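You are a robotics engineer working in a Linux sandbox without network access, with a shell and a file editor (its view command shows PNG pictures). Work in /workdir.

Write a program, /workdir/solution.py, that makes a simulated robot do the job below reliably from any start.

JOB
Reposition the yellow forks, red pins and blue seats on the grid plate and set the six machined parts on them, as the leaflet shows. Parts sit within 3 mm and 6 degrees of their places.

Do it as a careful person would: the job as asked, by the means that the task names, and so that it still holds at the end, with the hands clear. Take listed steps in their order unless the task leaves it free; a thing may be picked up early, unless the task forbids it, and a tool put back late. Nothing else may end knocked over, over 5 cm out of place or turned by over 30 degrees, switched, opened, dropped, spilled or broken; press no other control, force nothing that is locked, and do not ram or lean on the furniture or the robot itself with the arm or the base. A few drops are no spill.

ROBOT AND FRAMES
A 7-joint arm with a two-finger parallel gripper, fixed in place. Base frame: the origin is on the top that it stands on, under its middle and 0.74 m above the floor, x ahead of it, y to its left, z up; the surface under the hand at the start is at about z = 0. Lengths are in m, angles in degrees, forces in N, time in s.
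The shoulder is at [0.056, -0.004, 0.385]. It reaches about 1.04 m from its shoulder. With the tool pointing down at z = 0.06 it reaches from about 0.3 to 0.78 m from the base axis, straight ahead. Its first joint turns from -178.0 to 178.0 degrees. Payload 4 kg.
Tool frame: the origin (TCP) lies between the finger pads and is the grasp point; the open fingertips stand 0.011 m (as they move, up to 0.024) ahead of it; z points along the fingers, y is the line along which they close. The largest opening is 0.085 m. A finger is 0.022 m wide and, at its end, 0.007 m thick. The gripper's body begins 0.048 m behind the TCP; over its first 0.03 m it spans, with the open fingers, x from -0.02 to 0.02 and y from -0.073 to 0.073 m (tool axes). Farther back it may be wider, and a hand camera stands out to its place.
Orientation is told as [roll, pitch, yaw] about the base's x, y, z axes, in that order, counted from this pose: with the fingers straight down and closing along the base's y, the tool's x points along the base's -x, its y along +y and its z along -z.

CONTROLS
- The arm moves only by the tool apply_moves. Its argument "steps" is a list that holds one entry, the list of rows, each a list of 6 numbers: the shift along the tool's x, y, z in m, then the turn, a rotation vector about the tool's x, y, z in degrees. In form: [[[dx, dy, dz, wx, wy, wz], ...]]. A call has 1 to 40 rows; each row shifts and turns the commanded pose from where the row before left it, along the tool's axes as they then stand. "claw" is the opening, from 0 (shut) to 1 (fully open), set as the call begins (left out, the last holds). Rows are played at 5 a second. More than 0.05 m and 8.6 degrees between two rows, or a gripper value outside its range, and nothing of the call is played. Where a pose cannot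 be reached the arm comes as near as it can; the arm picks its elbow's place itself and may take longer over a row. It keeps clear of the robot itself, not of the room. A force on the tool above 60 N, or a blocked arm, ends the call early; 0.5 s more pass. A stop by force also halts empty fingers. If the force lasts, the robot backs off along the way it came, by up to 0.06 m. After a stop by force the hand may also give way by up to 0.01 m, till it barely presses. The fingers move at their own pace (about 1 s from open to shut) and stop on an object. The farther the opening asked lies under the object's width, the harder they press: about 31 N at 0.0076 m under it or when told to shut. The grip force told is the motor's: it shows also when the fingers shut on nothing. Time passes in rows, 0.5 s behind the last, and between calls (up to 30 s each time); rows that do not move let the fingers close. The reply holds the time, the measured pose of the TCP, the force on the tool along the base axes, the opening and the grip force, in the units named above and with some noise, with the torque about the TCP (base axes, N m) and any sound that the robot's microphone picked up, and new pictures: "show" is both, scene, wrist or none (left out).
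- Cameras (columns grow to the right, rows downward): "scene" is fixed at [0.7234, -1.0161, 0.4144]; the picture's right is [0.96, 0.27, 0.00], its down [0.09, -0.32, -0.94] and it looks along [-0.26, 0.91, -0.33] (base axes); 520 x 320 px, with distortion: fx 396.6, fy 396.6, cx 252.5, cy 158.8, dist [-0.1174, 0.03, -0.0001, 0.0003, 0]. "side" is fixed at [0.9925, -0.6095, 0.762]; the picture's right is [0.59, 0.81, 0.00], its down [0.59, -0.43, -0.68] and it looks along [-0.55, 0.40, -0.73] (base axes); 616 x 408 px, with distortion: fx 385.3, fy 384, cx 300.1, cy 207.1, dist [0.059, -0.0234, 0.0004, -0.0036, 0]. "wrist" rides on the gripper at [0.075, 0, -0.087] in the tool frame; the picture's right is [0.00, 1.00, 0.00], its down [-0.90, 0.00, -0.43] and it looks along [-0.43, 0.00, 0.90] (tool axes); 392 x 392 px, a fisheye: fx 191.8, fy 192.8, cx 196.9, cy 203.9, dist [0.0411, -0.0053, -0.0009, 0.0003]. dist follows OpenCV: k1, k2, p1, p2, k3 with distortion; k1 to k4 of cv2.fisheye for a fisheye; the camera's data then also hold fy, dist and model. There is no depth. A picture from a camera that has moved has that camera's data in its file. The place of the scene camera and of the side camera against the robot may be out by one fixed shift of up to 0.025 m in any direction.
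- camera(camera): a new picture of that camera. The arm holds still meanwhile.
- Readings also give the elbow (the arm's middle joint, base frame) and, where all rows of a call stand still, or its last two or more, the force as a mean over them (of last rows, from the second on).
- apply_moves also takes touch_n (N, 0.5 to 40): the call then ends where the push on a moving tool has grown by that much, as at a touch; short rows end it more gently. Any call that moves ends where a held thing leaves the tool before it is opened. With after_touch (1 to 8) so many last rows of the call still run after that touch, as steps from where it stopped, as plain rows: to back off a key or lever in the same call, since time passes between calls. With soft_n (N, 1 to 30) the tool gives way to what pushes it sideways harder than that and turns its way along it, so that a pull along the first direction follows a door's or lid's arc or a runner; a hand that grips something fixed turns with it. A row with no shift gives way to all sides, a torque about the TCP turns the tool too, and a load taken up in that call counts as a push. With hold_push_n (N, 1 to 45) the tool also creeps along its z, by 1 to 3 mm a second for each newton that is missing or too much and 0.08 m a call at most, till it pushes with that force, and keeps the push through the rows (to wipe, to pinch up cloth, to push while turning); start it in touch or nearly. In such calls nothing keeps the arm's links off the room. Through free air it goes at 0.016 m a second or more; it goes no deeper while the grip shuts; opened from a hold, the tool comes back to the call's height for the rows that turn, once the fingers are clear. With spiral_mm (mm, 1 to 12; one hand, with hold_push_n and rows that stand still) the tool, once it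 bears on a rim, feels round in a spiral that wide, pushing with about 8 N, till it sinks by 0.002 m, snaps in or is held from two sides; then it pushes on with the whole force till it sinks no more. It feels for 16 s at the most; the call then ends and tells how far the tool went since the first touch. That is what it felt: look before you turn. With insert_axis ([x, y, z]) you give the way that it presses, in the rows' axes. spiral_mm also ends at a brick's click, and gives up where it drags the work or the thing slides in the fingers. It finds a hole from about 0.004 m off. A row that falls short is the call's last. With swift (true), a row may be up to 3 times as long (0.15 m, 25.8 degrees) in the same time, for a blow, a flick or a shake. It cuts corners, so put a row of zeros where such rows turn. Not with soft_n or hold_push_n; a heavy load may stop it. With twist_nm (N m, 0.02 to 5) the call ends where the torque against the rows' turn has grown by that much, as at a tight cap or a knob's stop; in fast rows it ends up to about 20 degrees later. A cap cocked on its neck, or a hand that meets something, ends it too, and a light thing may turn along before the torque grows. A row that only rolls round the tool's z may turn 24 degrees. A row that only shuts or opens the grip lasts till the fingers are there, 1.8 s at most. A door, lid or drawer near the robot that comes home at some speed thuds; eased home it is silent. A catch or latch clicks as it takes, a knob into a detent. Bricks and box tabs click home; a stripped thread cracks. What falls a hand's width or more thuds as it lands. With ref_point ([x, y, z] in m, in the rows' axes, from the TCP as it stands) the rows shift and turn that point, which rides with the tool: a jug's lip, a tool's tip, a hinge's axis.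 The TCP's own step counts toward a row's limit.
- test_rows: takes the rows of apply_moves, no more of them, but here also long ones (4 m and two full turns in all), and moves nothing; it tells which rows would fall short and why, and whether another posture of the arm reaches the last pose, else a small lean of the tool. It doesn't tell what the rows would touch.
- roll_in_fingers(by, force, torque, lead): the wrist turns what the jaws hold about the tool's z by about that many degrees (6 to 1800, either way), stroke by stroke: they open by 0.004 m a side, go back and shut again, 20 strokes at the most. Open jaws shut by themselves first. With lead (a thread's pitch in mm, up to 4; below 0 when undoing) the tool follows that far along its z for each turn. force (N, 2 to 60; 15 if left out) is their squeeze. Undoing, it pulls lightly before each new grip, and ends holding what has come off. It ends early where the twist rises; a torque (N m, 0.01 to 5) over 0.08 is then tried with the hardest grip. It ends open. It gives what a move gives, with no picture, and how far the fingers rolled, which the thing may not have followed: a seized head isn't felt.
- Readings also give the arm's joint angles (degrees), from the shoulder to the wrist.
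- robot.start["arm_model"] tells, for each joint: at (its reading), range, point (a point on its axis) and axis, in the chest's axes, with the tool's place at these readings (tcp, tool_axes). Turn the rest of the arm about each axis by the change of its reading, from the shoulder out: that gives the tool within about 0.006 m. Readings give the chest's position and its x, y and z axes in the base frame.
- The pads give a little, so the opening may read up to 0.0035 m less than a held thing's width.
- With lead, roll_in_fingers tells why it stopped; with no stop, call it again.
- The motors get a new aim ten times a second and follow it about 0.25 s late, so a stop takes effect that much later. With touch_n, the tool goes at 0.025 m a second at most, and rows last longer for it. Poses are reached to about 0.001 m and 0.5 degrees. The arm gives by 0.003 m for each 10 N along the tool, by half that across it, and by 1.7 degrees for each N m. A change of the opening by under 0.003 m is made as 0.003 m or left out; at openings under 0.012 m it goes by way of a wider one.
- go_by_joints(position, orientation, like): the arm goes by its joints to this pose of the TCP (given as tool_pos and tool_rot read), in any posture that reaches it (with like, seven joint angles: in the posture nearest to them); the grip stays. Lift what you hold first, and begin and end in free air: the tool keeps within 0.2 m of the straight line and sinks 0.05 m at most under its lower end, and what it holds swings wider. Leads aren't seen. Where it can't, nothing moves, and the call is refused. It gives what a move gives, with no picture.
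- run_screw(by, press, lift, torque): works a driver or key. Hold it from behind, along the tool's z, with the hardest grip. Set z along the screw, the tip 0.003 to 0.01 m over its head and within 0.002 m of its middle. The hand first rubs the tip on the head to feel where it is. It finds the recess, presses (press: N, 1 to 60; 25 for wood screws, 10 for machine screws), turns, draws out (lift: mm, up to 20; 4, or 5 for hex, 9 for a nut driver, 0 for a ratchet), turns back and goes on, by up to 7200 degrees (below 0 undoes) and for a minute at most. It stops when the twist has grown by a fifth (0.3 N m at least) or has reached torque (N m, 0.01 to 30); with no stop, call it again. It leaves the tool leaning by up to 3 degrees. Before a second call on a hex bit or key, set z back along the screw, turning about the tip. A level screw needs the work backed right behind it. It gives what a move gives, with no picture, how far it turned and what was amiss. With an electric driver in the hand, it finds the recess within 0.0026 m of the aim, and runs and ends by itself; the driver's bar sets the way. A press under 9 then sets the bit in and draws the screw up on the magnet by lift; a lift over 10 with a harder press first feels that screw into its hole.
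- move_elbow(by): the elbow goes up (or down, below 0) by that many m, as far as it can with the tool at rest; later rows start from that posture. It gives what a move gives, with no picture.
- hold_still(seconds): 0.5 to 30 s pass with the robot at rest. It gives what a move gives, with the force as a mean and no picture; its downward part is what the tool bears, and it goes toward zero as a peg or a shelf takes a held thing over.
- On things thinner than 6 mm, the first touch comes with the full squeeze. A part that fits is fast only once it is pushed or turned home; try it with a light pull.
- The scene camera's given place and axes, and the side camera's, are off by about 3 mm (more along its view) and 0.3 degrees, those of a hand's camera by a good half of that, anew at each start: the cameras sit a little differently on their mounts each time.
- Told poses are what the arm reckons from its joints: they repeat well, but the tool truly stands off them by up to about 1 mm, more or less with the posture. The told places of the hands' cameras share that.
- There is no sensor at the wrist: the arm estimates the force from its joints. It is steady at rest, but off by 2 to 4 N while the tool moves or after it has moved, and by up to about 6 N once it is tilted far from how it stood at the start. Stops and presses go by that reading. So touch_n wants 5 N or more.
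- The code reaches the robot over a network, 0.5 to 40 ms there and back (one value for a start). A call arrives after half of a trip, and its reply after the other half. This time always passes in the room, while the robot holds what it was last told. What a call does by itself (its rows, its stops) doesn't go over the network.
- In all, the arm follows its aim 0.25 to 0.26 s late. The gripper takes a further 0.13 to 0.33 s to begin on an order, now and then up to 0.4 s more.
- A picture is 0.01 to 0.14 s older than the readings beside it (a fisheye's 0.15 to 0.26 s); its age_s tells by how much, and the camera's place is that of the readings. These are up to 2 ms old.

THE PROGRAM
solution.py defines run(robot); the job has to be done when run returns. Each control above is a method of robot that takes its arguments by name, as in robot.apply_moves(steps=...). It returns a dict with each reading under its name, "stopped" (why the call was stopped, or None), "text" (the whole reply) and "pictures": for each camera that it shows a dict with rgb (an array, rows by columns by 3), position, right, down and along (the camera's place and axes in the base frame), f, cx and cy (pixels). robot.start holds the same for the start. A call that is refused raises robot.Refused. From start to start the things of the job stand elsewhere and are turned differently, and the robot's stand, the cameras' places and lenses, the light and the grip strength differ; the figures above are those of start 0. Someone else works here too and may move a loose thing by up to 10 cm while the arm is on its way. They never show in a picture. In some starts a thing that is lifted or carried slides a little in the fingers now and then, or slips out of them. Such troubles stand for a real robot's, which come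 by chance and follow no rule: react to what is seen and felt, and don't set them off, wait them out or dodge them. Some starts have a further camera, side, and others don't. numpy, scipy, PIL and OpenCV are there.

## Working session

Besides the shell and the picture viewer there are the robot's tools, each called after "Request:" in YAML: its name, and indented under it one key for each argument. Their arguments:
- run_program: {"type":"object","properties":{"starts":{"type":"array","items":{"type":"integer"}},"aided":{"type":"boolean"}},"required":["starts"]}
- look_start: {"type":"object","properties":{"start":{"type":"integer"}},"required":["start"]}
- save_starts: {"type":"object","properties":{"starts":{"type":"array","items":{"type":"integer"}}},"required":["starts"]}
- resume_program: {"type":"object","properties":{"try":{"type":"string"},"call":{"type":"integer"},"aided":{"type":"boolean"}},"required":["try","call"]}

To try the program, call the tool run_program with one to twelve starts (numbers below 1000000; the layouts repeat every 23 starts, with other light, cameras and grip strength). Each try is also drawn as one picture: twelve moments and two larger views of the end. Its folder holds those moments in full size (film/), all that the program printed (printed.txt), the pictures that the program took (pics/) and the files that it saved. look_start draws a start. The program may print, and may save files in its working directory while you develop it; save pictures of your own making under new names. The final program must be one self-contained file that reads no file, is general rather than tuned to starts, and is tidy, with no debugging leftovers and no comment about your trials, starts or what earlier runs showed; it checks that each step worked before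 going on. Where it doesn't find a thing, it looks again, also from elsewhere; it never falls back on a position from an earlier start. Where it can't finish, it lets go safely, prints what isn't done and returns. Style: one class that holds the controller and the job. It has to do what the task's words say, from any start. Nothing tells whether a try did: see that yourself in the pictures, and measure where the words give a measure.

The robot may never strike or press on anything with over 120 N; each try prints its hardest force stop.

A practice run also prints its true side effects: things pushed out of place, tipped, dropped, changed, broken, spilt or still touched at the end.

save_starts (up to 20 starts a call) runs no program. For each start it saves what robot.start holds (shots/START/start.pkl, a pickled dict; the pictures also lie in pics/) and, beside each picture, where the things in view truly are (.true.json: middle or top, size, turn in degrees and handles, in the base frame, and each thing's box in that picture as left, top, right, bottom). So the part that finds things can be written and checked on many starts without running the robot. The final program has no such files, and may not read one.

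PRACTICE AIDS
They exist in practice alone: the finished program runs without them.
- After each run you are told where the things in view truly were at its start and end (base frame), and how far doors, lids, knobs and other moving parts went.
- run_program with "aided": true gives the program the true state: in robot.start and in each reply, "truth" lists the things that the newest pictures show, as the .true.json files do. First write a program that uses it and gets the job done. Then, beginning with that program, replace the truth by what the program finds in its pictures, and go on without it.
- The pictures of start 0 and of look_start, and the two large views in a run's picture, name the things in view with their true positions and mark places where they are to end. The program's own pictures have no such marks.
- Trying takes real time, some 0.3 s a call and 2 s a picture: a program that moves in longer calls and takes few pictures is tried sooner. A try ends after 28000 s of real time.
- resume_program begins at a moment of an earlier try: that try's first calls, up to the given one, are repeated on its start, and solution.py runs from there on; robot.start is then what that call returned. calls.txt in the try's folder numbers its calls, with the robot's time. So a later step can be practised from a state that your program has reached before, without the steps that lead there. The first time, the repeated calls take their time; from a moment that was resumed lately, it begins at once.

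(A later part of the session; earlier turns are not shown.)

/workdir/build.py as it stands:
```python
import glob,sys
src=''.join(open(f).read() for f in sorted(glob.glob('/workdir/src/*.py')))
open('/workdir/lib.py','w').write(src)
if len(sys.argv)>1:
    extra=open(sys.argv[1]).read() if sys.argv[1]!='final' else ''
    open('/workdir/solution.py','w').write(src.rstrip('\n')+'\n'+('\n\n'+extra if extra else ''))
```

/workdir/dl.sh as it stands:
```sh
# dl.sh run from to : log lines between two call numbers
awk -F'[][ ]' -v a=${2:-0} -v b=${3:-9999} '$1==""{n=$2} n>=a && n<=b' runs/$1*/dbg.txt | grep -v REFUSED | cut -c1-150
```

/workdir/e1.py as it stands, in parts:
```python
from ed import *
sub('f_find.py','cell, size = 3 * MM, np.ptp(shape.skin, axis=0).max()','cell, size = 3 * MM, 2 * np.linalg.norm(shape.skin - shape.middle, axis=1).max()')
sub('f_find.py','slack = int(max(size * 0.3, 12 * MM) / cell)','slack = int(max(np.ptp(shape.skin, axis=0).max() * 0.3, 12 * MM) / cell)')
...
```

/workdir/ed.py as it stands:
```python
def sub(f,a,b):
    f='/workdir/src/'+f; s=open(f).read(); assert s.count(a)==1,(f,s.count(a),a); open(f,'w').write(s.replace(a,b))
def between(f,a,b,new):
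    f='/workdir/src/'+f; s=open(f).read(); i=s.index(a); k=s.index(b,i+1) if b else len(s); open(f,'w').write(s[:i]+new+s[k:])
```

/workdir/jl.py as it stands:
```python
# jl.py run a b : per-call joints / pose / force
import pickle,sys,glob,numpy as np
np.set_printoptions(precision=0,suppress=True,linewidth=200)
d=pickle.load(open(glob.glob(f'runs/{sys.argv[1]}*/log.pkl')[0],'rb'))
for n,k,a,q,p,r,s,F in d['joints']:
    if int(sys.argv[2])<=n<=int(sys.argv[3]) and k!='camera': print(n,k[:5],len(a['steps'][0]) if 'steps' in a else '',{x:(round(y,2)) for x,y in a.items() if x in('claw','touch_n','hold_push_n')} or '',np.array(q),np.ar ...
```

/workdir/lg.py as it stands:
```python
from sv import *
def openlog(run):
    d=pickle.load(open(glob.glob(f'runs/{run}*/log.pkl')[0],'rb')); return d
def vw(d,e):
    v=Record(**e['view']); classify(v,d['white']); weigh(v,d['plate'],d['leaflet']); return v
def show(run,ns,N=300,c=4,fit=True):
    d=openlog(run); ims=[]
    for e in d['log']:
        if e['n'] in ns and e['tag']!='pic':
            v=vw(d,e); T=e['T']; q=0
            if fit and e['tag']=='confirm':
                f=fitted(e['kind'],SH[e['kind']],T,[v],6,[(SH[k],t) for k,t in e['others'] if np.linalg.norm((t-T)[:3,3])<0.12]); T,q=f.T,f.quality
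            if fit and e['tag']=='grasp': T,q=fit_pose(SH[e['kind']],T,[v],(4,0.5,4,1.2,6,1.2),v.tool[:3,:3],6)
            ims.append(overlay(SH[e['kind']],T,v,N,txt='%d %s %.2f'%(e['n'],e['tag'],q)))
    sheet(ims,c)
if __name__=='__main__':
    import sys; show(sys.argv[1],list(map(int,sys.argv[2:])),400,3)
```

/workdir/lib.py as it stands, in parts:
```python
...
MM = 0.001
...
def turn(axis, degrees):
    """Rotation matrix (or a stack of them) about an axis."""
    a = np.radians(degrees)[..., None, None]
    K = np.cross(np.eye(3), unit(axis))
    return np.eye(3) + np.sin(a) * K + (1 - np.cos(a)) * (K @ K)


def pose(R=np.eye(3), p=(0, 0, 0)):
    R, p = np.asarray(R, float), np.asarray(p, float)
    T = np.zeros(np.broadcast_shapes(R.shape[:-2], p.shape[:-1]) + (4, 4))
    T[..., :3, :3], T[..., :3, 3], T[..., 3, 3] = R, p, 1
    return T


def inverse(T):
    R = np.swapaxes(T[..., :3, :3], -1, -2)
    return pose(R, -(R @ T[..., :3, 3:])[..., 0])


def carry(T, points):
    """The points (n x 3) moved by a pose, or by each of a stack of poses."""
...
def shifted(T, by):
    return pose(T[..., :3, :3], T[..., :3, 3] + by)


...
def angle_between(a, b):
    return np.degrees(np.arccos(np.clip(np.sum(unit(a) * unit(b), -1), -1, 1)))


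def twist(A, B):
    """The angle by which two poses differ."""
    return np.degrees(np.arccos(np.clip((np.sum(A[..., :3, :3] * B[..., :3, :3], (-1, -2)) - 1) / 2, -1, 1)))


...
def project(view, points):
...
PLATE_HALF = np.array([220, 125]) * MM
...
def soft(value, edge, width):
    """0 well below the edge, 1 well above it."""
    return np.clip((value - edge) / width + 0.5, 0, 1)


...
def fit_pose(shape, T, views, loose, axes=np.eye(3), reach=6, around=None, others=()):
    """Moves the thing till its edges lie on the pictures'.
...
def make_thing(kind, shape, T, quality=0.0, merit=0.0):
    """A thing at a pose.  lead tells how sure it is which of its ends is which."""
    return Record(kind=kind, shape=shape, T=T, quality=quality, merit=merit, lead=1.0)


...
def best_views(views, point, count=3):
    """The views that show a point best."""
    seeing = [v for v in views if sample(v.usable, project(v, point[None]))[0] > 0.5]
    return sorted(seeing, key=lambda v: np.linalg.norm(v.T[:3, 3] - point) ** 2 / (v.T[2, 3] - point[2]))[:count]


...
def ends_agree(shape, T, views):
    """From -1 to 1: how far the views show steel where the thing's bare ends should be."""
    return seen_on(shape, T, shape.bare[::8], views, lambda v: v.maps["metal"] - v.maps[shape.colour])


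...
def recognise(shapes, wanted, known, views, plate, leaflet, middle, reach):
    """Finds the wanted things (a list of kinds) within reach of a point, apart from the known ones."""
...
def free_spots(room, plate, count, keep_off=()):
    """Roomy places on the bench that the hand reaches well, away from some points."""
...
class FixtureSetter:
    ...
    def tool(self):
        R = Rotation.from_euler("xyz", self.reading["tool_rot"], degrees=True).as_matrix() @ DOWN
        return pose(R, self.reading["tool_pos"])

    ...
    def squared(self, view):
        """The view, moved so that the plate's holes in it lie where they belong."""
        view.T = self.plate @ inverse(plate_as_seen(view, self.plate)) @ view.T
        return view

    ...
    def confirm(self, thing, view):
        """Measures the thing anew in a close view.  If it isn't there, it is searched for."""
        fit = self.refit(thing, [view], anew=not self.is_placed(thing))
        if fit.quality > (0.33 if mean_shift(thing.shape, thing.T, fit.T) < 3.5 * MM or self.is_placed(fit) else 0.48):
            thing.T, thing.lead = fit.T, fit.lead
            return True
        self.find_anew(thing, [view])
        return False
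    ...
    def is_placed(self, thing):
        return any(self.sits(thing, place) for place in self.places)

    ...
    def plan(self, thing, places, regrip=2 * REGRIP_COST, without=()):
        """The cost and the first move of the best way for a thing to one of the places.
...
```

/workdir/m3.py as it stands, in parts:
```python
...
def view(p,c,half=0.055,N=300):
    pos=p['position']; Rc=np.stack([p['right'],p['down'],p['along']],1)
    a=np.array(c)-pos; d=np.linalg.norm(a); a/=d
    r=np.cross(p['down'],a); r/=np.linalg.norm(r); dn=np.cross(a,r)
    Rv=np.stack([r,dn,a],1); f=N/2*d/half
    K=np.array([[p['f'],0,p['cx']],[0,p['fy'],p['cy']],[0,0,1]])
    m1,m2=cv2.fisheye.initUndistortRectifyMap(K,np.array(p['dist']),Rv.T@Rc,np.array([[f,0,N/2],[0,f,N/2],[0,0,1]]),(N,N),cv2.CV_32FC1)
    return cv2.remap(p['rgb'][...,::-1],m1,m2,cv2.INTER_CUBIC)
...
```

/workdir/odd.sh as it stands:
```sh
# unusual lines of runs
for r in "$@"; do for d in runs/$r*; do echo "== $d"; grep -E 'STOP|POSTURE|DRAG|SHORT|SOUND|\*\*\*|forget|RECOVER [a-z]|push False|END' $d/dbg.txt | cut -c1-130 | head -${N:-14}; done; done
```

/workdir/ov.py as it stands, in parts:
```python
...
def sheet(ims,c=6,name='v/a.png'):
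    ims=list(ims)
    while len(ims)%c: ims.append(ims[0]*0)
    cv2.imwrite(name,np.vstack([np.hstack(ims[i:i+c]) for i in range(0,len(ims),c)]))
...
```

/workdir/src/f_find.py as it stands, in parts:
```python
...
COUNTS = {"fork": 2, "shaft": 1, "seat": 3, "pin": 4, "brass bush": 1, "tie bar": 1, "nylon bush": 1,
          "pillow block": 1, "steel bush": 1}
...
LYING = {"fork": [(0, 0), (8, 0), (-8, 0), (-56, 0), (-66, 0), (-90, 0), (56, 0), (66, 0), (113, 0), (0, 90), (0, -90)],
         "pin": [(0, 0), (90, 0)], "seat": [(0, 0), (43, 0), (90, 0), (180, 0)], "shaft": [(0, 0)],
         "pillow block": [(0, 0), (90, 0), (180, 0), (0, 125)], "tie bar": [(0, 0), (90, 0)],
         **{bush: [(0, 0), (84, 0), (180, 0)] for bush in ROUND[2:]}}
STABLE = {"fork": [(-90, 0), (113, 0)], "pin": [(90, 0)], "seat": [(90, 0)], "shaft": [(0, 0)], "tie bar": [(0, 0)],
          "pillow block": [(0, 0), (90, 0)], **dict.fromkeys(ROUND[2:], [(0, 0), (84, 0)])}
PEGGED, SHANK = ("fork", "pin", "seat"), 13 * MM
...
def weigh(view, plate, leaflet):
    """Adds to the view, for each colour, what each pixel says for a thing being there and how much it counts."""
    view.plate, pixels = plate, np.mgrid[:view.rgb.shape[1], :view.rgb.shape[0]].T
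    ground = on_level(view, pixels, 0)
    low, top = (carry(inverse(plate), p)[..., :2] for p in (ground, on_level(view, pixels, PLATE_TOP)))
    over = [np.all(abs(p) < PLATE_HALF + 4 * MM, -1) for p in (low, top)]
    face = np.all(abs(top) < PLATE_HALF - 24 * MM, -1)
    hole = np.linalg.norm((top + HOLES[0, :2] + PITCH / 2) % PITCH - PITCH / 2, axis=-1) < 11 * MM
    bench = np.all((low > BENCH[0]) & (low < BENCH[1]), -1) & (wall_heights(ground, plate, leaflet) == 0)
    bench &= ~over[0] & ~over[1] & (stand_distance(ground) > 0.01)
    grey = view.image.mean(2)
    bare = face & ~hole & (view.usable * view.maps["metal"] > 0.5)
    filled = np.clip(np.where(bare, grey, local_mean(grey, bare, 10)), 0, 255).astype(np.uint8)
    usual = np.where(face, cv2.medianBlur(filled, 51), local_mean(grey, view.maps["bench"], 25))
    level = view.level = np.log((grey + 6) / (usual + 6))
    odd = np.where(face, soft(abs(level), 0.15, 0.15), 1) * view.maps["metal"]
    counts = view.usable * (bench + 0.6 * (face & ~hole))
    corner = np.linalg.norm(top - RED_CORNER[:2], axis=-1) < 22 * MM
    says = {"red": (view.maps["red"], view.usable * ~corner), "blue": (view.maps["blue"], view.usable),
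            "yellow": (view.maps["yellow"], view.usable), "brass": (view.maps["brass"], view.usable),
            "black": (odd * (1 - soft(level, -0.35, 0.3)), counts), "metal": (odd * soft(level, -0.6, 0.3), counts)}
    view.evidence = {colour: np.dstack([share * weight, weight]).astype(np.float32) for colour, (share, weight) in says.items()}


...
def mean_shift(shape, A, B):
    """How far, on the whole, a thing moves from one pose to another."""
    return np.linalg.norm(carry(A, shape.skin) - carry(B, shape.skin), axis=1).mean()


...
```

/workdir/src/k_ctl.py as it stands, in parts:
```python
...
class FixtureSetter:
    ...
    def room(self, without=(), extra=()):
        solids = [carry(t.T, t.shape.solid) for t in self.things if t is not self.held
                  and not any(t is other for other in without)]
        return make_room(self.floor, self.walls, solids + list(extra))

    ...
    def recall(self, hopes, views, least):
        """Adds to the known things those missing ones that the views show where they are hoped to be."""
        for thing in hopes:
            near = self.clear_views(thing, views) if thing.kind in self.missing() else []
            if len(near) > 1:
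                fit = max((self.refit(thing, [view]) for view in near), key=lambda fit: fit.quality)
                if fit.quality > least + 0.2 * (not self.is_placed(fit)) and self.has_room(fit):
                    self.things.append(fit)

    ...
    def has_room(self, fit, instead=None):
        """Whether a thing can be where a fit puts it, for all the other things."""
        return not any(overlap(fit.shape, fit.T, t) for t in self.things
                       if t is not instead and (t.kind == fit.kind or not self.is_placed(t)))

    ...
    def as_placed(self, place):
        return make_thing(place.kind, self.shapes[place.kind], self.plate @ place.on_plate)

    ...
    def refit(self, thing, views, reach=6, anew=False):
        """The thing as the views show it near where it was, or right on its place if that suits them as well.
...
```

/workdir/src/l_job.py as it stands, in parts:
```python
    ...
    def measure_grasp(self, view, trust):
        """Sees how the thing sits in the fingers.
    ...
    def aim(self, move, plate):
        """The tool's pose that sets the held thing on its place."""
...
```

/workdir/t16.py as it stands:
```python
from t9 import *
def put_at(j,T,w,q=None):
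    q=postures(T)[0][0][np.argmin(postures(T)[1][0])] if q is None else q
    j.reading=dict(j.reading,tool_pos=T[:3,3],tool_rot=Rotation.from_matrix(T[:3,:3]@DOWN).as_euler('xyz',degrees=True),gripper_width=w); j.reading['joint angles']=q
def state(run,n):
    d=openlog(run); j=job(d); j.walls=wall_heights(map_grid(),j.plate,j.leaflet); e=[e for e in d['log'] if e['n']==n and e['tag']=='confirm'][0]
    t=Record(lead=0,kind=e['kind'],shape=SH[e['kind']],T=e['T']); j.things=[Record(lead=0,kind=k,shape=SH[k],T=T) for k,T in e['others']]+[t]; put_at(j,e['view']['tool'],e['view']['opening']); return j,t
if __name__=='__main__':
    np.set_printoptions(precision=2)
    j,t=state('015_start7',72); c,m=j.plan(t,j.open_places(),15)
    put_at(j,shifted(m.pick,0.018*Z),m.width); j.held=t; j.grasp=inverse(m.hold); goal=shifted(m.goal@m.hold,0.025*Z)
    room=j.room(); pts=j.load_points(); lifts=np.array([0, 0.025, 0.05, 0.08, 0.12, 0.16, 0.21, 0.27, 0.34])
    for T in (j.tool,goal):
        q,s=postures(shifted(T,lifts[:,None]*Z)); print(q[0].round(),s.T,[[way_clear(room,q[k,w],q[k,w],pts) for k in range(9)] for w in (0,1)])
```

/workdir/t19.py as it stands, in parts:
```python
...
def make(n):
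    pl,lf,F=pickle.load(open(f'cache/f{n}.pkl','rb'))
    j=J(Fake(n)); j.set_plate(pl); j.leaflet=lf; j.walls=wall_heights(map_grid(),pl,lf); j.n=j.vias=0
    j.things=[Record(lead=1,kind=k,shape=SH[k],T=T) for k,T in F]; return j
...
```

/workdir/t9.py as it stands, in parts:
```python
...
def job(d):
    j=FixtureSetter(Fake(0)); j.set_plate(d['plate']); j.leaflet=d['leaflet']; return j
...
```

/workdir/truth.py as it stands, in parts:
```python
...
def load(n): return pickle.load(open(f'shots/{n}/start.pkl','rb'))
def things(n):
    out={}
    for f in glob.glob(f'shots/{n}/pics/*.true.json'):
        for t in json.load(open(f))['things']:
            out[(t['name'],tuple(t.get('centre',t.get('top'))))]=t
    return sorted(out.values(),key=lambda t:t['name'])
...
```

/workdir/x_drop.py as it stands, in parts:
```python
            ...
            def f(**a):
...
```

View /workdir/v/a.png

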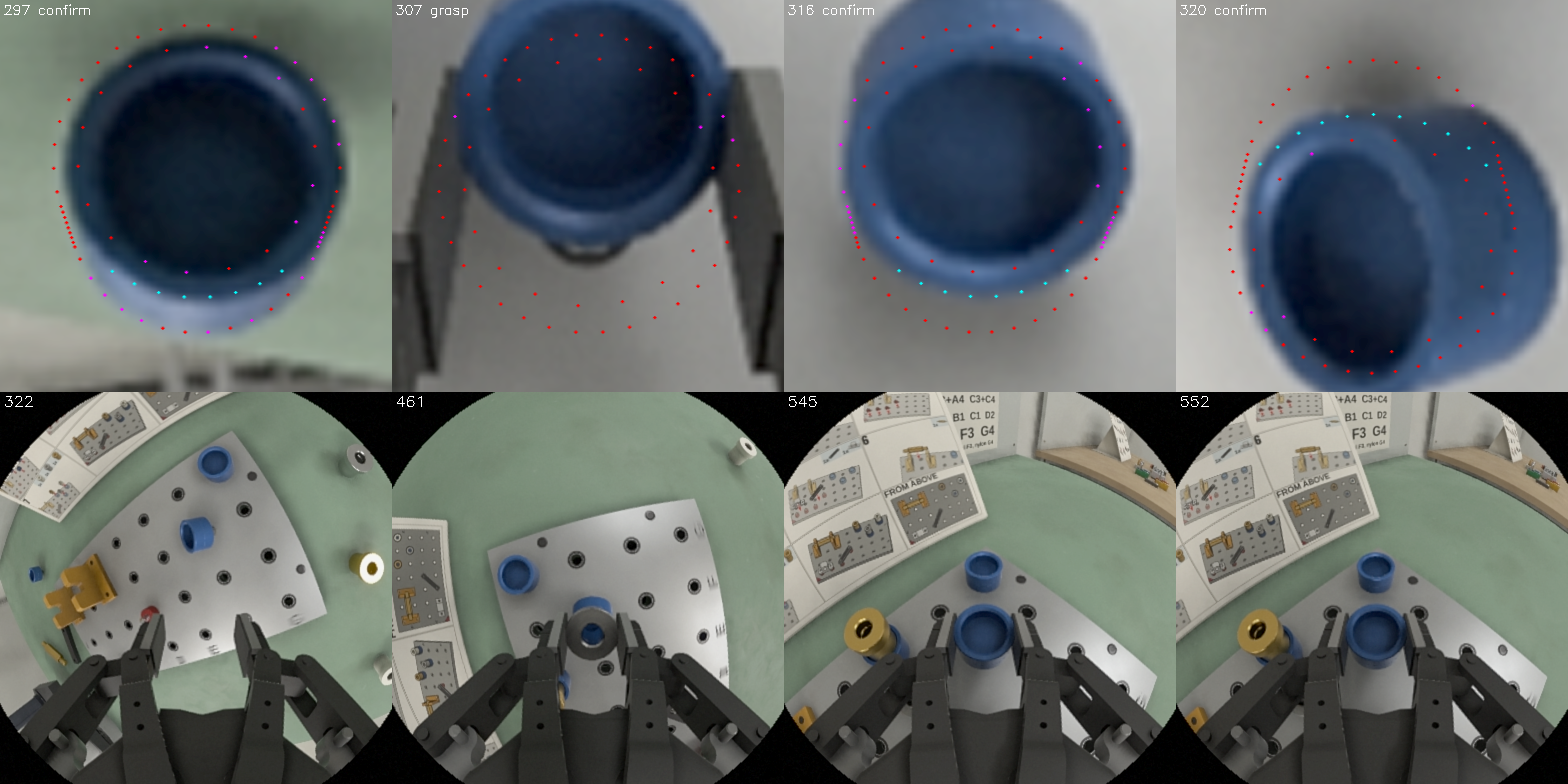

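```bash
cd /workdir && export OMP_NUM_THREADS=1 OPENBLAS_NUM_THREADS=1 && cat t9.py t30.py; cat > t39.py <<'E'
from t16 import *
np.set_printoptions(precision=1,suppress=True)
d=openlog('023_start63'); e=[e for e in d['log'] if e['n']==307 and e['tag']=='grasp'][0]; v=vw(d,e); shape=SH['seat']; T=e['T']; tool=v.tool; axes=tool[:3,:3]
c=carry(T,shape.middle); t=min([t for t in e['truth'] if 'seat' in t['name']],key=lambda t:np.linalg.norm(c-t['centre']))
pivot=tool@pose(p=10*MM*Z)
for a in (0,-12,12,-25,25):
  for drop in (0,5,10,16):
    R,q=fit_pose(shape,shifted(pivot@pose(turn(Y,a))@inverse(pivot)@T,-drop*MM*Z),[v],(4,0.7,4,2,6,2),axes,6)
    if q>0.4: print(a,drop,'q %.2f ends %.2f'%(q,ends_agree(shape,R,[v])),(carry(R,shape.middle)-t['centre'])*1e3,'tilt %.0f'%angle_between(R[:3,2],Z),'moved',(carry(R,shape.middle)-c)*1e3)
print([e['n'] for e in d['log'] if e['tag']=='pic' and 474<e['n']<642])
E
python3 t39.py
```

```text
# review/refit on logged pictures: qualities of the things believed present
from lg import *
from fake import Fake
import lib,sys; lib.make_shapes=lambda:SH
def job(d):
    j=FixtureSetter(Fake(0)); j.set_plate(d['plate']); j.leaflet=d['leaflet']; return j
if __name__=='__main__':
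  for run in sys.argv[1:]:
    d=openlog(run); j=job(d); Q={}
    held={e['n'] for e in d['log'] if e['tag']=='grasp'}
    for e in d['log']:
        if e['tag']=='pic' and e['things'] and e['n'] not in held:
            v=vw(d,e); j.things=[Record(lead=0,kind=k,shape=SH[k],T=T) for k,T in e['things']]
            for t in j.things:
                if j.clear_views(t,[v]):
                    q=j.refit(t,[v],4).quality; Q.setdefault((t.kind,j.is_placed(t)),[]).append((round(q,2),e['n']))
    for k in sorted(Q): print(k,len(Q[k]),sorted(Q[k])[:4])
# replay recognise on logged pictures: t30.py run kind n1 n2 ...
from t9 import *
import time
run,kind=sys.argv[1:3]; ns=list(map(int,sys.argv[3:]))
d=openlog(run); j=job(d); es=[e for e in d['log'] if e['tag']=='pic' and e['n'] in ns]; print([e['n'] for e in d['log'] if e['tag']=='pic' and ns[0]-10<e['n']<ns[-1]+10])
views=[j.squared(vw(d,e)) for e in es]; j.things=[make_thing(k,SH[k],T) for k,T in es[-1]['things']]; print(j.missing())
tt=[t for t in es[-1]['truth'] if 'centre' in t and kind.split()[-1] in t['name']]
print([(np.array(t['centre']).round(3),t['tilt']) for t in tt])
c=views[-1].T[:3,3]; t0=time.time()
F=recognise(SH,j.missing(),j.things,views,j.plate,j.leaflet,c*[1,1,0],0.25); print(time.time()-t0)
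for f in F: print(f.kind,carry(f.T,f.shape.middle).round(3),'tilt %.0f q %.2f m %.2f c %.2f'%(angle_between(f.T[:3,2],Z),f.quality,f.merit,f.colour))
if F: sheet([overlay(f.shape,f.T,v,250) for f in F for v in views[:4]],4)
    
if F:
  spot=carry(F[0].T,F[0].shape.middle)*[1,1,0]; ims=[]
  for pr in (False,True):
    print([('%.2f %.0f'%(s,angle_between(T[:3,2],Z))) for s,T in guesses(kind,SH[kind],views,spot,j.plate,pr)[:9]])
    for f in candidates(kind,SH[kind],views,spot,j.plate,(),pr): print(pr,carry(f.T,f.shape.middle).round(3),'tilt %.0f q %.2f m %.2f c %.2f'%(angle_between(f.T[:3,2],Z),f.quality,f.merit,f.colour))
0 0 q 0.60 ends 0.00 [-5.6 -1.4 -3.6] tilt 2 moved [11.6 -0.4 -7.3]
-12 0 q 0.57 ends 0.00 [-6.  -1.2 -3.3] tilt 1 moved [11.2 -0.3 -7. ]
-12 5 q 0.49 ends 0.00 [-8.1 -1.3 -3.1] tilt 9 moved [ 9.1 -0.3 -6.9]
-12 10 q 0.45 ends 0.00 [-8.2 -1.3 -3.5] tilt 9 moved [ 9.  -0.4 -7.2]
-12 16 q 0.46 ends 0.00 [-7.9 -1.3 -4.1] tilt 9 moved [ 9.3 -0.4 -7.9]
12 0 q 0.52 ends 0.00 [-5.4 -1.3 -2.8] tilt 5 moved [11.9 -0.4 -6.6]
12 5 q 0.53 ends 0.00 [-5.  -1.3 -3.3] tilt 6 moved [12.2 -0.4 -7. ]
12 16 q 0.50 ends 0.00 [-4.6 -1.2 -5.1] tilt 7 moved [12.6 -0.2 -8.9]
-25 5 q 0.40 ends 0.00 [-10.5  -1.4  -0.6] tilt 16 moved [ 6.8 -0.4 -4.3]
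25 0 q 0.69 ends 0.00 [ 0.1 -1.3 -0. ] tilt 28 moved [17.3 -0.4 -3.8]
25 5 q 0.69 ends 0.00 [ 0.2 -1.3 -0.3] tilt 28 moved [17.4 -0.3 -4. ]
25 10 q 0.70 ends 0.00 [ 0.3 -1.4 -0.5] tilt 28 moved [17.5 -0.5 -4.3]
25 16 q 0.53 ends 0.00 [ 1.2 -1.3 -2.6] tilt 34 moved [18.4 -0.3 -6.3]
[478, 482, 486, 490, 494, 498, 500, 502, 506, 510, 514, 516, 518, 530, 532, 536, 545, 550, 552, 557, 559, 564, 566, 579, 583, 591, 597, 599, 603, 605, 609, 613, 617, 619, 621, 626, 630, 634, 636, 641]
```

```bash
cd /workdir && export OMP_NUM_THREADS=1 OPENBLAS_NUM_THREADS=1 && python3 - <<'E'
from ed import *
between('l_job.py','    def measure_grasp(self, view, trust):','    def aim(self','''    def measure_grasp(self, view, trust):
        """Sees how the thing sits in the fingers.

        It counts as sitting as it was gripped unless the picture says otherwise;
        the more trust there is, the plainer the picture has to show a turn.
        """
        shape, axes, pivot = self.held.shape, self.tool[:3, :3], self.tool @ pose(p=10 * MM * Z)
        gripped, last, turned = self.tool @ self.gripped, self.tool @ self.grasp, axes @ self.picked[:3, :3].T
        downs = [-Z] + [-turned[:, 2]] * bool(turned[2, 2] < 0.8)
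        starts = [shifted(pivot @ pose(turn(Y, angle)) @ inverse(pivot) @ last, slide) for angle in (0, -12, 12, -25, 25)
                  for slide in [0 * Z] + [far * MM * down for far in (5, 10, 16) for down in downs]]
        fits = [fit_pose(shape, gripped, [view], (1.5, 1.5, 0.6, 0.7, 0.7, 1), turned, 4)]
        fits += [fit_pose(shape, start, [view], (4, 0.7, 4, 2, 6, 2), axes, 6) for start in starts]
        trust *= soft(fits[0][1], 0.3, 0.2)
        merits = [quality + ends_agree(shape, T, [view]) / 3 - trust * min(twist(T, gripped) / 55, 0.3) - 0.1 * (k > 0)
                  for k, (T, quality) in enumerate(fits)]
        T, quality = fits[np.argmax(merits)]
        if quality > 0.3:
            self.grasp = inverse(self.tool) @ T

''')
E
python3 build.py; cat > t40.py <<'E'
# t40.py run colour x y z n... : crops and evidence round a point
from t16 import *
import sys
d=openlog(sys.argv[1]); col=sys.argv[2]; c=np.array(list(map(float,sys.argv[3:6])))*MM; a=[];b=[]; N=190
for n in map(int,sys.argv[6:]):
    e=[e for e in d['log'] if e['n']==n][0]; v=vw(d,e); u=project(v,c); h=0.06/np.linalg.norm(c-v.T[:3,3])*v.f[0]; k=N/2/h
    M=np.array([[k,0,N/2-k*u[0]],[0,k,N/2-k*u[1]]]); im=cv2.warpAffine(v.rgb[...,::-1].copy(),M,(N,N),flags=cv2.INTER_CUBIC); cv2.putText(im,str(n),(3,14),0,0.45,(255,255,255),1); a.append(im)
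    ev=v.evidence[col]; b.append(cv2.warpAffine((np.dstack([ev[...,1]*0.5,ev[...,0],ev[...,0]]).clip(0,1)*255).astype(np.uint8),M,(N,N)))
sheet(a+b,len(a))
E
rm -f v/a.png; python3 t40.py 023_start63 metal 549 330 40 478 482 486 490 599 603 636 641
```

```text
(no output)
```

View /workdir/v/a.png

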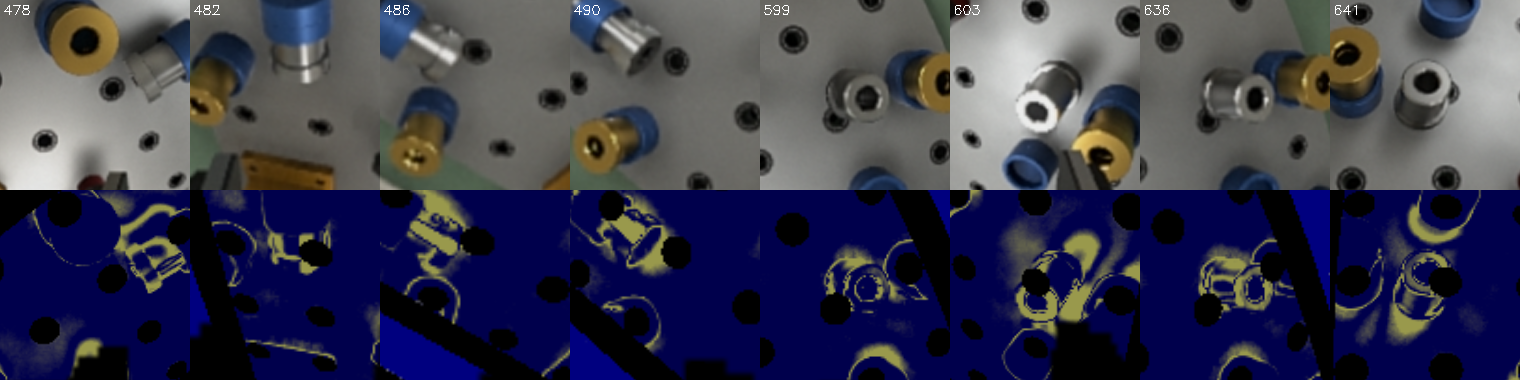

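```bash
cd /workdir && export OMP_NUM_THREADS=1 OPENBLAS_NUM_THREADS=1 && cat > t41.py <<'E'
# collect the searches of aided runs -> cache/searches.pkl
from t16 import *
import re
rows=[]
for f in sorted(glob.glob('runs/0[2-9]*_*/log.pkl')):
    run=f.split('/')[1]; d=pickle.load(open(f,'rb')); L=open(f.replace('log.pkl','dbg.txt')).read().split('\n'); seen=[]
    for i,l in enumerate(L):
        m=re.match(r'\[(\d+) t\d+\] SEARCH (.*)',l)
        if not m: continue
        a=int(m[1]); b=next((int(re.match(r'\[(\d+)',x)[1]) for x in L[i+1:] if 'searched' in x),None)
        if b is None: continue
        es=[e for e in d['log'] if e['tag']=='pic' and a<e['n']<=b][:4]
        if not es or not es[0].get('truth'): continue
        if len(es)<2: es=[e for e in d['log'] if e['tag']=='pic' and e['n']<=a][-1:]+es
        known=es[-1]['things']; want=eval(m[2]); T={}
        for e in es:
            for t in e['truth']:
                k=NAME.get(t['name'],t['name'])
                if k in want and 'centre' in t and not any(kk==k and np.linalg.norm(carry(TT,SH[k].middle)-t['centre'])<0.012 for kk,TT in known): T[k,tuple(np.round(t['centre'],2))]=dict(t,kind=k)
        key=[(k,tuple(np.round(np.array(c)/0.03))) for k,c in T]
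        if not T or key in seen: continue
        seen.append(key)
        rows.append(dict(run=run,n=a,es=[{k:e[k] for k in('view','n')} for e in es],known=known,want=want,truth=list(T.values()),white=d['white'],plate=d['plate'],leaflet=d['leaflet']))
print(len(rows)); pickle.dump(rows,open('cache/searches.pkl','wb'))
E
python3 t41.py; cat > t42.py <<'E'
# replay the searches: t42.py part parts [kinds]
from t16 import *
import sys
rows=pickle.load(open('cache/searches.pkl','rb')); tot=[0,0,0]
for i,r in list(enumerate(rows))[int(sys.argv[1])::int(sys.argv[2])]:
    if len(sys.argv)>3 and not any(k.split()[0] in sys.argv[3:] for k in r['want']): continue
    j=job(r); views=[j.squared(vw(r,e)) for e in r['es']]; known=[make_thing(k,SH[k],T) for k,T in r['known']]
    tt=[t for t in r['truth'] if len(best_views(views,np.array(t['centre'])))>1 and np.hypot(*(views[-1].T[:2,3]-t['centre'][:2]))<0.3]
    if not tt: continue
    c=np.array(tt[0]['centre'])*[1,1,0]; F=recognise(SH,r['want'],known,views,j.plate,j.leaflet,c,0.19); s=''; bad=False
    for t in tt:
        f=[f for f in F if f.kind==t['kind']]; e=min([np.linalg.norm(carry(x.T,x.shape.middle)-t['centre']) for x in f],default=None)
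        on='P' if np.all(abs(carry(inverse(j.plate),t['centre'])[:2])<PLATE_HALF) else 'b'
        s+=' %s %s tilt %d: %s'%(t['kind'],on,t['tilt'],'MISSED' if e is None else '%.1f'%(e*1e3)); k=1 if e is None else 2 if e>0.005 else 0; tot[k]+=1; bad|=k>0
    if bad: print(i,r['run'],r['n'],len(views),s,flush=True)
print('ok/missed/wrong',tot)
E
(timeout 560 python3 t42.py 0 2 > /tmp/a.txt 2>&1 & timeout 560 python3 t42.py 1 2 > /tmp/b.txt 2>&1; wait); cat /tmp/a.txt /tmp/b.txt
```

```text
108
26 022_start22 329 2  pillow block b tilt 89: MISSED
66 022_start43 506 2  seat P tilt 45: 9.2
68 022_start43 621 3  pillow block b tilt 127: 10.1
100 023_start63 597 4  steel bush P tilt 180: MISSED
ok/missed/wrong [46, 2, 2]
3 020_start6 78 2  pin b tilt 90: 0.5 pin b tilt 90: 38.9
27 022_start22 339 3  pillow block b tilt 89: MISSED
99 023_start63 474 4  steel bush P tilt 92: MISSED
101 023_start63 712 2  steel bush b tilt 84: 283.6
ok/missed/wrong [48, 2, 2]
```

```bash
cd /workdir && export OMP_NUM_THREADS=1 OPENBLAS_NUM_THREADS=1 && python3 - <<'E'
from ed import *
sub('f_find.py','''    counts = view.usable * (bench + 0.6 * (face & ~hole))
''','''    # Steel may be as grey as the plate, but it is never as even.
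    slope = np.hypot(*np.gradient(cv2.GaussianBlur(np.log(grey + 12), (0, 0), 0.7)))
    plain = cv2.erode((view.maps["metal"] > 0.5).astype(np.uint8) & ~hole & face, np.ones((5, 5), np.uint8))
    rough = soft(cv2.GaussianBlur(np.minimum(slope, 0.15) * plain, (0, 0), 1.8), 0.04, 0.03) * view.maps["metal"]
    counts = view.usable * (bench + 0.6 * (face & ~hole))
''')
sub('f_find.py','''            "black": (odd * (1 - soft(level, -0.35, 0.3)), counts), "metal": (odd * soft(level, -0.6, 0.3), counts)}''','''            "black": (odd * (1 - soft(level, -0.35, 0.3)), counts),
            "metal": (np.maximum(odd * soft(level, -0.6, 0.3), rough), counts)}''')
E
python3 build.py; rm -f v/a.png; python3 t40.py 023_start63 metal 549 330 40 478 482 486 490 599 603 636 641; cp v/a.png v/b.png; python3 - <<'E'
import pickle
r=pickle.load(open('/workdir/cache/searches.pkl','rb'))
for i in (26,27,68): print(r[i]['truth'],[e['n'] for e in r[i]['es']])
E
(timeout 560 python3 t42.py 0 2 steel pillow nylon > /tmp/a.txt 2>&1 & timeout 560 python3 t42.py 1 2 steel pillow nylon > /tmp/b.txt 2>&1; wait); cat /tmp/a.txt /tmp/b.txt
```

```text
[{'name': 'pillow block', 'centre': [0.636, 0.311, 0.031], 'size': [0.084, 0.032, 0.044], 'yaw': 4.0, 'tilt': 89, 'foot_top_z': [0.0, 0.062], 'kind': 'pillow block'}] [331, 333]
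[{'name': 'pillow block', 'centre': [0.637, 0.319, 0.031], 'size': [0.084, 0.032, 0.044], 'yaw': 3.0, 'tilt': 89, 'foot_top_z': [0.0, 0.061], 'kind': 'pillow block'}] [343, 345, 347]
[{'name': 'pillow block', 'centre': [0.623, 0.389, 0.026], 'size': [0.084, 0.032, 0.044], 'yaw': -58.0, 'tilt': 127, 'foot_top_z': [-0.021, 0.073], 'kind': 'pillow block'}] [625, 627, 629]
26 022_start22 329 2  pillow block b tilt 89: MISSED
68 022_start43 621 3  pillow block b tilt 127: 10.1
ok/missed/wrong [1, 1, 1]
27 022_start22 339 3  pillow block b tilt 89: MISSED
99 023_start63 474 4  steel bush P tilt 92: MISSED
101 023_start63 712 2  steel bush b tilt 84: 283.6
ok/missed/wrong [4, 2, 1]
```

View /workdir/v/b.png

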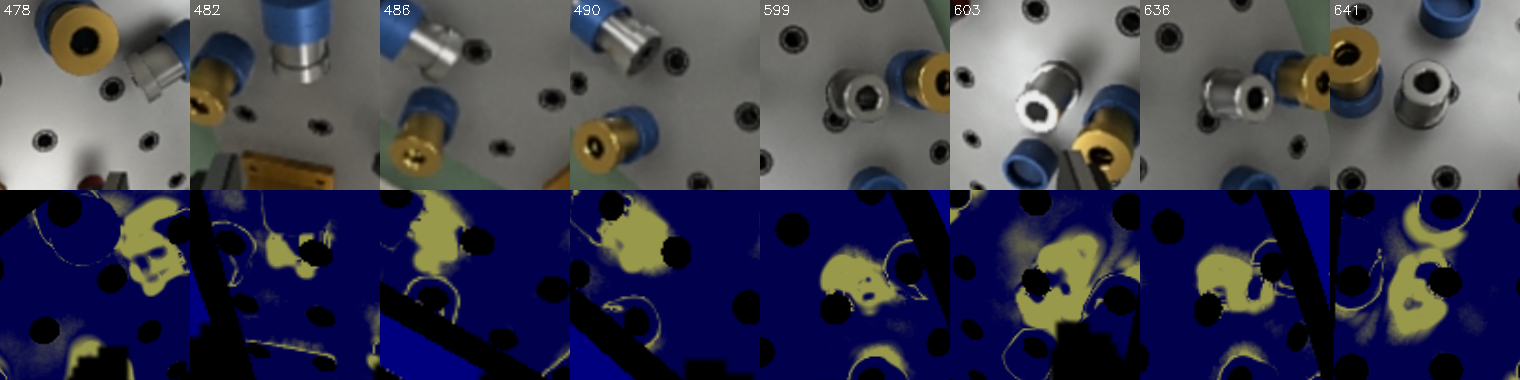

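```bash
cd /workdir && export OMP_NUM_THREADS=1 OPENBLAS_NUM_THREADS=1 && python3 - <<'E'
from ed import *
sub('f_find.py','''"tie bar": [(0, 0), (90, 0)],
''','''"tie bar": [(0, 0), (90, 0), (0, 90)],
''')
sub('f_find.py','''"shaft": [(0, 0)], "tie bar": [(0, 0)],
          "pillow block"''','''"shaft": [(0, 0)],
          "tie bar": [(0, 0), (0, 90)], "pillow block"''')
sub('k_ctl.py','''                fit = max((self.refit(thing, [view]) for view in near), key=lambda fit: fit.quality)
                if fit.quality > least + 0.2 * (not self.is_placed(fit)) and self.has_room(fit):
                    self.things.append(fit)''','''                fit, second = sorted((self.refit(thing, [view]) for view in near), key=lambda fit: -fit.quality)[:2]
                agreed = second.quality > 0.8 * least and mean_shift(fit.shape, fit.T, second.T) < 4 * MM
                if agreed and fit.quality > least + 0.2 * (not self.is_placed(fit)) and self.has_room(fit):
                    self.things.append(fit)''')
E
python3 build.py; grep -n "mean_shift" src/*.py | cut -c1-150; cat > t43.py <<'E'
# is there a way for every lie of every thing?
from t19 import *
rng=np.random.default_rng(int(sys.argv[1]))
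for kind in list(COUNTS)[int(sys.argv[1])::2]:
    if kind in('steel bush','nylon bush'): continue
    for lie,way in zip(LYING[kind],SH[kind].ways):
        out=[]
        for n in (2,9,7):
            j=make(n); j.things=[]
            for step in j.steps:
                if step[0].kind==kind: break
                j.things+=[j.as_placed(p) for p in step]
            places=step; spots=free_spots(j.room(),j.plate,3)
            for spot in (spots[rng.integers(3)],carry(j.plate,[0.09,-0.06,0])):
                T=shifted(pose(turn(Z,rng.uniform(0,360)))@way.T[0],spot); t=make_thing(kind,SH[kind],T); j.things.append(t)
                out.append('%.0f'%j.plan(t,places)[0]); j.things.pop()
        print(kind,lie,' '.join(out),flush=True)
E
(timeout 560 python3 t43.py 0 > /tmp/a.txt 2>&1 & timeout 560 python3 t43.py 1 > /tmp/b.txt 2>&1; wait); cat /tmp/a.txt /tmp/b.txt
```

```text
src/f_find.py:176:def mean_shift(shape, A, B):
src/k_ctl.py:267:                agreed = second.quality > 0.8 * least and mean_shift(fit.shape, fit.T, second.T) < 4 * MM
src/k_ctl.py:366:        if fit.quality > (0.33 if mean_shift(thing.shape, thing.T, fit.T) < 3.5 * MM or self.is_placed(fit) else 0.48):
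src/l_job.py:267:                if looks < 2 or mean_shift(thing.shape, planned, thing.T) > 2.5 * MM:
fork (0, 0) 1 1 0 1 1 1
fork (8, 0) 1 1 1 1 1 1
fork (-8, 0) 1 1 1 1 1 1
fork (-56, 0) 2 2 2 2 2 2
fork (-66, 0) 2 2 2 2 2 2
fork (-90, 0) 7 7 3 4 3 4
fork (56, 0) 1 1 1 2 2 2
fork (66, 0) 2 2 2 2 2 2
fork (113, 0) 4 4 4 7 4 3
fork (0, 90) 2 2 2 2 3 4
fork (0, -90) 3 3 2 inf 2 3
seat (0, 0) 1 1 1 1 1 1
seat (43, 0) 2 2 2 2 2 2
seat (90, 0) 3 5 3 3 3 3
seat (180, 0) 9 9 9 9 9 9
brass bush (0, 0) 1 1 1 1 0 1
brass bush (84, 0) 3 4 3 4 3 3
brass bush (180, 0) 10 10 10 10 10 10
shaft (0, 0) 1 1 1 1 1 1
pin (0, 0) 1 2 1 2 1 2
pin (90, 0) 4 4 4 7 5 4
tie bar (0, 0) 1 2 1 1 1 1
tie bar (90, 0) 7 7 7 7 7 7
tie bar (0, 90) 3 3 2 2 3 2
pillow block (0, 0) 0 1 1 1 1 1
pillow block (90, 0) 4 4 4 4 4 4
pillow block (180, 0) 9 9 11 9 9 9
pillow block (0, 125) 4 4 5 inf 6 inf
```

```bash
cd /workdir && python3 build.py x_dbg.py; sh dl.sh 023_start48 300 345 | cut -c1-120; sed -n 330,346p runs/023_start48/calls.txt | cut -c1-100
```

```text
[301 t514] searched; missing []
[301 t514] forget tie bar [778.5 308.8  10.9]
[301 t514] SEARCH ['tie bar']
[309 t524] searched; missing []
[309 t524] DRAG tie bar [778.2 309.2  10.9]
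[317 t544] dragged
[317 t544] forget tie bar [778.2 309.2  10.9]
[317 t544] SEARCH ['tie bar']
[323 t551] searched; missing []
[323 t551] forget tie bar [746.1 319.1  10.9]
[323 t551] SEARCH ['tie bar']
[331 t563] searched; missing []
[331 t563] DRAG tie bar [746.3 319.1  10.9]
[339 t584] dragged
[339 t584] forget tie bar [746.3 319.1  10.9]
[339 t584] SEARCH ['tie bar']
[345 t597] searched; missing []
[345 t597] forget tie bar [711.9 325.2  10.9]
[345 t597] SEARCH ['tie bar']
330 578.6 s apply_moves
331 581.0 s apply_moves
332 582.2 s apply_moves
333 584.4 s apply_moves
334 586.5 s apply_moves
335 586.6 s camera
336 587.9 s apply_moves
337 595.9 s go_by_joints
338 596.8 s apply_moves
339 596.9 s camera
340 600.7 s apply_moves
341 603.0 s go_by_joints
342 603.9 s apply_moves
343 603.9 s camera
344 605.1 s apply_moves
345 607.6 s go_by_joints
346 608.5 s apply_moves
```

```bash
cd /workdir && grep camera runs/023_start48/calls.txt | awk '$2>505 && $2<526'
```

```text
291 508.8 s camera
295 513.5 s camera
299 519.9 s camera
303 524.5 s camera
```

Request:
resume_program:
  try: "023_start48"
  call: 295
  aided: true

```text
start 48: the program ran to its end; ended at 2157 s after 915 calls; force stops 0; side effects: fx seat1 on the floor; picture: runs/024_start48/film.png
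truly, at the start (base frame, m): yellow fork middle [0.108, 0.408, 0.018], turned 108.0 degrees; yellow fork middle [0.3, 0.191, 0.045], turned -180.0 degrees; red locating pin middle [0.448, 0.027, 0.024], turned -89.0 degrees; red locating pin middle [0.715, 0.156, 0.024], turned -82.0 degrees; red locating pin middle [0.568, 0.018, 0.024], turned -18.0 degrees; red locating pin middle [0.521, 0.421, 0.024], turned -92.0 degrees; blue seat middle [0.453, 0.326, 0.019], turned 1.0 degrees; blue seat middle [0.689, 0.012, 0.019], turned 34.0 degrees; blue seat middle [0.359, 0.313, 0.018], turned 129.0 degrees; brass shaft middle [0.794, 0.055, 0.012], turned 102.0 degrees; pillow block middle [0.821, 0.178, 0.022], turned -159.0 degrees; black tie bar middle [0.784, 0.318, 0.008], turned -44.0 degrees; brass bush middle [0.054, 0.376, 0.02], turned -37.0 degrees; steel bush middle [0.202, 0.176, 0.02], turned -148.0 degrees; nylon bush middle [0.203, 0.093, 0.02], turned -161.0 degrees; leaflet middle [0.537, -0.128, 0.133], turned -177.0 degrees
truly, at the end (base frame, m): yellow fork middle [0.626, 0.105, 0.045], turned 90.0 degrees; yellow fork middle [0.514, 0.105, 0.045], turned -90.0 degrees; red locating pin middle [0.63, 0.255, 0.031], turned 6.0 degrees; red locating pin middle [0.51, 0.255, 0.031], turned -79.0 degrees; red locating pin middle [0.57, 0.255, 0.031], turned -98.0 degrees; red locating pin middle [0.45, 0.195, 0.031], turned -63.0 degrees; blue seat middle [0.39, 0.075, 0.025], turned -162.0 degrees; blue seat middle [1.839, 1.52, -0.721], turned -163.0 degrees; blue seat middle [0.27, 0.075, 0.025], turned 51.0 degrees; brass shaft middle [0.794, 0.055, 0.012], turned 102.0 degrees; pillow block middle [0.601, 0.255, 0.058], turned -179.0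 degrees; black tie bar middle [0.791, 0.323, 0.008], turned -46.0 degrees; brass bush middle [0.054, 0.376, 0.02], turned -37.0 degrees; steel bush middle [0.202, 0.176, 0.02], turned -148.0 degrees; nylon bush middle [0.203, 0.093, 0.02], turned -161.0 degrees; leaflet middle [0.537, -0.128, 0.133], turned -177.0 degrees
Stopping: the pin would not go on.
Not done: pin at A1, pin at B1, seat at F3, pillow block at A1-B1, tie bar at C1-D2, shaft at A3-C4, brass bush at E4, steel bush at F3, nylon bush at G4
```

```bash
cd /workdir && grep -v REFUSED runs/024_start48/dbg.txt | cut -c1-140 | head -40; python3 - <<'E'
import pickle,numpy as np
d=pickle.load(open('/workdir/runs/024_start48/log.pkl','rb'))
e=[e for e in d['log'] if e['tag']=='pic' and e['things']][0]; print(e['n'],[(k,(T[:3,3]*1e3).round().tolist()) for k,T in e['things']])
E
```

```text
[30 t577] confirm fork q 0.88 moved 5.7 2.3 err [-0.5  0.6 -0.3] tilt 0/0 PLACED 
[30 t577] PICK fork [509.3 105.6   7. ] tilt 0 w 68 open 78 -> ['C3', 'C4'] tilt 0
[36 t585] grasp w 68.0 [-0.   0.4 -0.3] [ 0.3 -0.5  0. ] err [-1.3 -0.1  0.8] tilt 1/0
[38 t589] push True 3.6s [-0.5  0.3  0.1] F [-5.7  1.2  7.8]
[42 t592] confirm fork q 0.68 moved 0.7 0.3 err [-0.5  0.6 -0.3] tilt 0/0 PLACED 
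[42 t592] SEARCH ['seat', 'pin', 'pin', 'nylon bush']
[80 t661] searched; missing ['seat', 'pin', 'pin']
[80 t661] SEARCH ['seat', 'pin', 'pin']
[116 t724] searched; missing ['seat', 'pin', 'pin']
[116 t724] SEARCH ['seat', 'pin', 'pin']
[152 t788] searched; missing ['seat', 'pin', 'pin']
[152 t788] SEARCH ['seat', 'pin', 'pin']
[188 t851] searched; missing ['seat', 'pin', 'pin']
[188 t851] SEARCH ['seat', 'pin', 'pin']
[224 t915] searched; missing ['seat', 'pin', 'pin']
[224 t915] SEARCH ['seat', 'pin', 'pin']
[262 t979] searched; missing ['seat', 'pin', 'pin']
[262 t979] SEARCH ['seat', 'pin', 'pin']
[298 t1043] searched; missing ['seat', 'pin', 'pin']
[298 t1043] SEARCH ['seat', 'pin', 'pin']
[334 t1107] searched; missing ['seat', 'pin', 'pin']
[334 t1107] SEARCH ['seat', 'pin', 'pin']
[370 t1170] searched; missing ['seat', 'pin', 'pin']
[370 t1170] SEARCH ['seat', 'pin', 'pin']
[406 t1233] searched; missing ['seat', 'pin', 'pin']
[406 t1233] SEARCH ['seat', 'pin', 'pin']
[442 t1295] searched; missing ['seat', 'pin', 'pin']
[442 t1295] SEARCH ['seat', 'pin', 'pin']
[478 t1358] searched; missing ['seat', 'pin', 'pin']
[478 t1358] SEARCH ['seat', 'pin', 'pin']
[516 t1422] searched; missing ['seat', 'pin', 'pin']
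[516 t1422] SEARCH ['seat', 'pin', 'pin']
[552 t1486] searched; missing ['seat', 'pin', 'pin']
[552 t1486] SEARCH ['seat', 'pin', 'pin']
[588 t1552] searched; missing ['seat', 'pin', 'pin']
[588 t1552] SEARCH ['seat', 'pin', 'pin']
[624 t1616] searched; missing ['seat', 'pin', 'pin']
[624 t1616] SEARCH ['seat', 'pin', 'pin']
[660 t1679] searched; missing ['seat', 'pin', 'pin']
[660 t1679] SEARCH ['seat', 'pin', 'pin']
30 [('fork', [629.0, 105.0, 7.0]), ('pin', [449.0, 196.0, 7.0]), ('seat', [389.0, 75.0, 7.0]), ('fork', [509.0, 105.0, 12.0]), ('seat', [270.0, 75.0, 7.0]), ('pin', [509.0, 256.0, 7.0]), ('shaft', [793.0, 56.0, 12.0]), ('brass bush', [52.0, 376.0, 0.0]), ('tie bar', [791.0, 323.0, -0.0]), ('pillow block', [197.0, 93.0, 40.0]), ('steel bush', [201.0, 177.0, 0.0])]
```

```bash
cd /workdir && python3 - <<'E'
import pickle,numpy as np
d=pickle.load(open('/workdir/runs/024_start48/log.pkl','rb'))
for e in d['log'][:2]: print(e['n'],[(t['name'],t['centre']) for t in e['truth'] if 'seat' in t['name'] or 'tie' in t['name']])
E
python3 jl.py 024_start48 1 5 | cut -c1-150; sh odd.sh 023_start48 | head -8; sed -n '1,3p;293,299p' runs/024_start48/calls.txt
```

```text
4 [('blue seat', [0.39, 0.075, 0.025]), ('blue seat', [1.839, 1.52, -0.721]), ('blue seat', [0.27, 0.075, 0.025]), ('black tie bar', [0.791, 0.323, 0.008])]
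8 [('blue seat', [0.39, 0.075, 0.025]), ('blue seat', [1.839, 1.52, -0.721]), ('blue seat', [0.27, 0.075, 0.025]), ('black tie bar', [0.791, 0.323, 0.008])]
1 apply 4  [33. 54. -4. 48. 28. 65. 78.] [727. 315. 294.] [ 17. -21. -62.] [-1. -0.  0.] 
2 go_by   [-15.  21.  -1.  85.  -8.  76. 105.] [500. -63. 384.] [  0.   8. -90.] [-1.  1.  1.] 
3 apply 2  [-14.  21.  -1.  85.  -8.  76. 105.] [501. -62. 382.] [  0.   8. -90.] [-2. -1.  0.] 
5 apply 1  [-14.  21.  -1.  85.  -7.  76. 105.] [501. -62. 388.] [  0.   8. -90.] [-2. -1. -2.] 
== runs/023_start48
[171 t303] STOP apply_moves stopped in row 2: the held thing left the tool; the commanded pose is now the measured one
*** Trying again: the seat slipped.
[171 t305] RECOVER seat 0.0029
[172 t306] forget seat [406.5 428.7  18.9]
[290 t497] STOP apply_moves stopped in row 3: the held thing left the tool; the commanded pose is now the measured one
*** Trying again: the tie bar slipped.
[290 t499] RECOVER tie bar 0.0
1 12.8 s apply_moves
2 15.1 s go_by_joints
3 16.1 s apply_moves
293 512.6 s go_by_joints
294 513.5 s apply_moves
295 513.6 s camera
296 523.1 s apply_moves
297 525.9 s go_by_joints
298 526.9 s apply_moves
299 526.9 s camera
```

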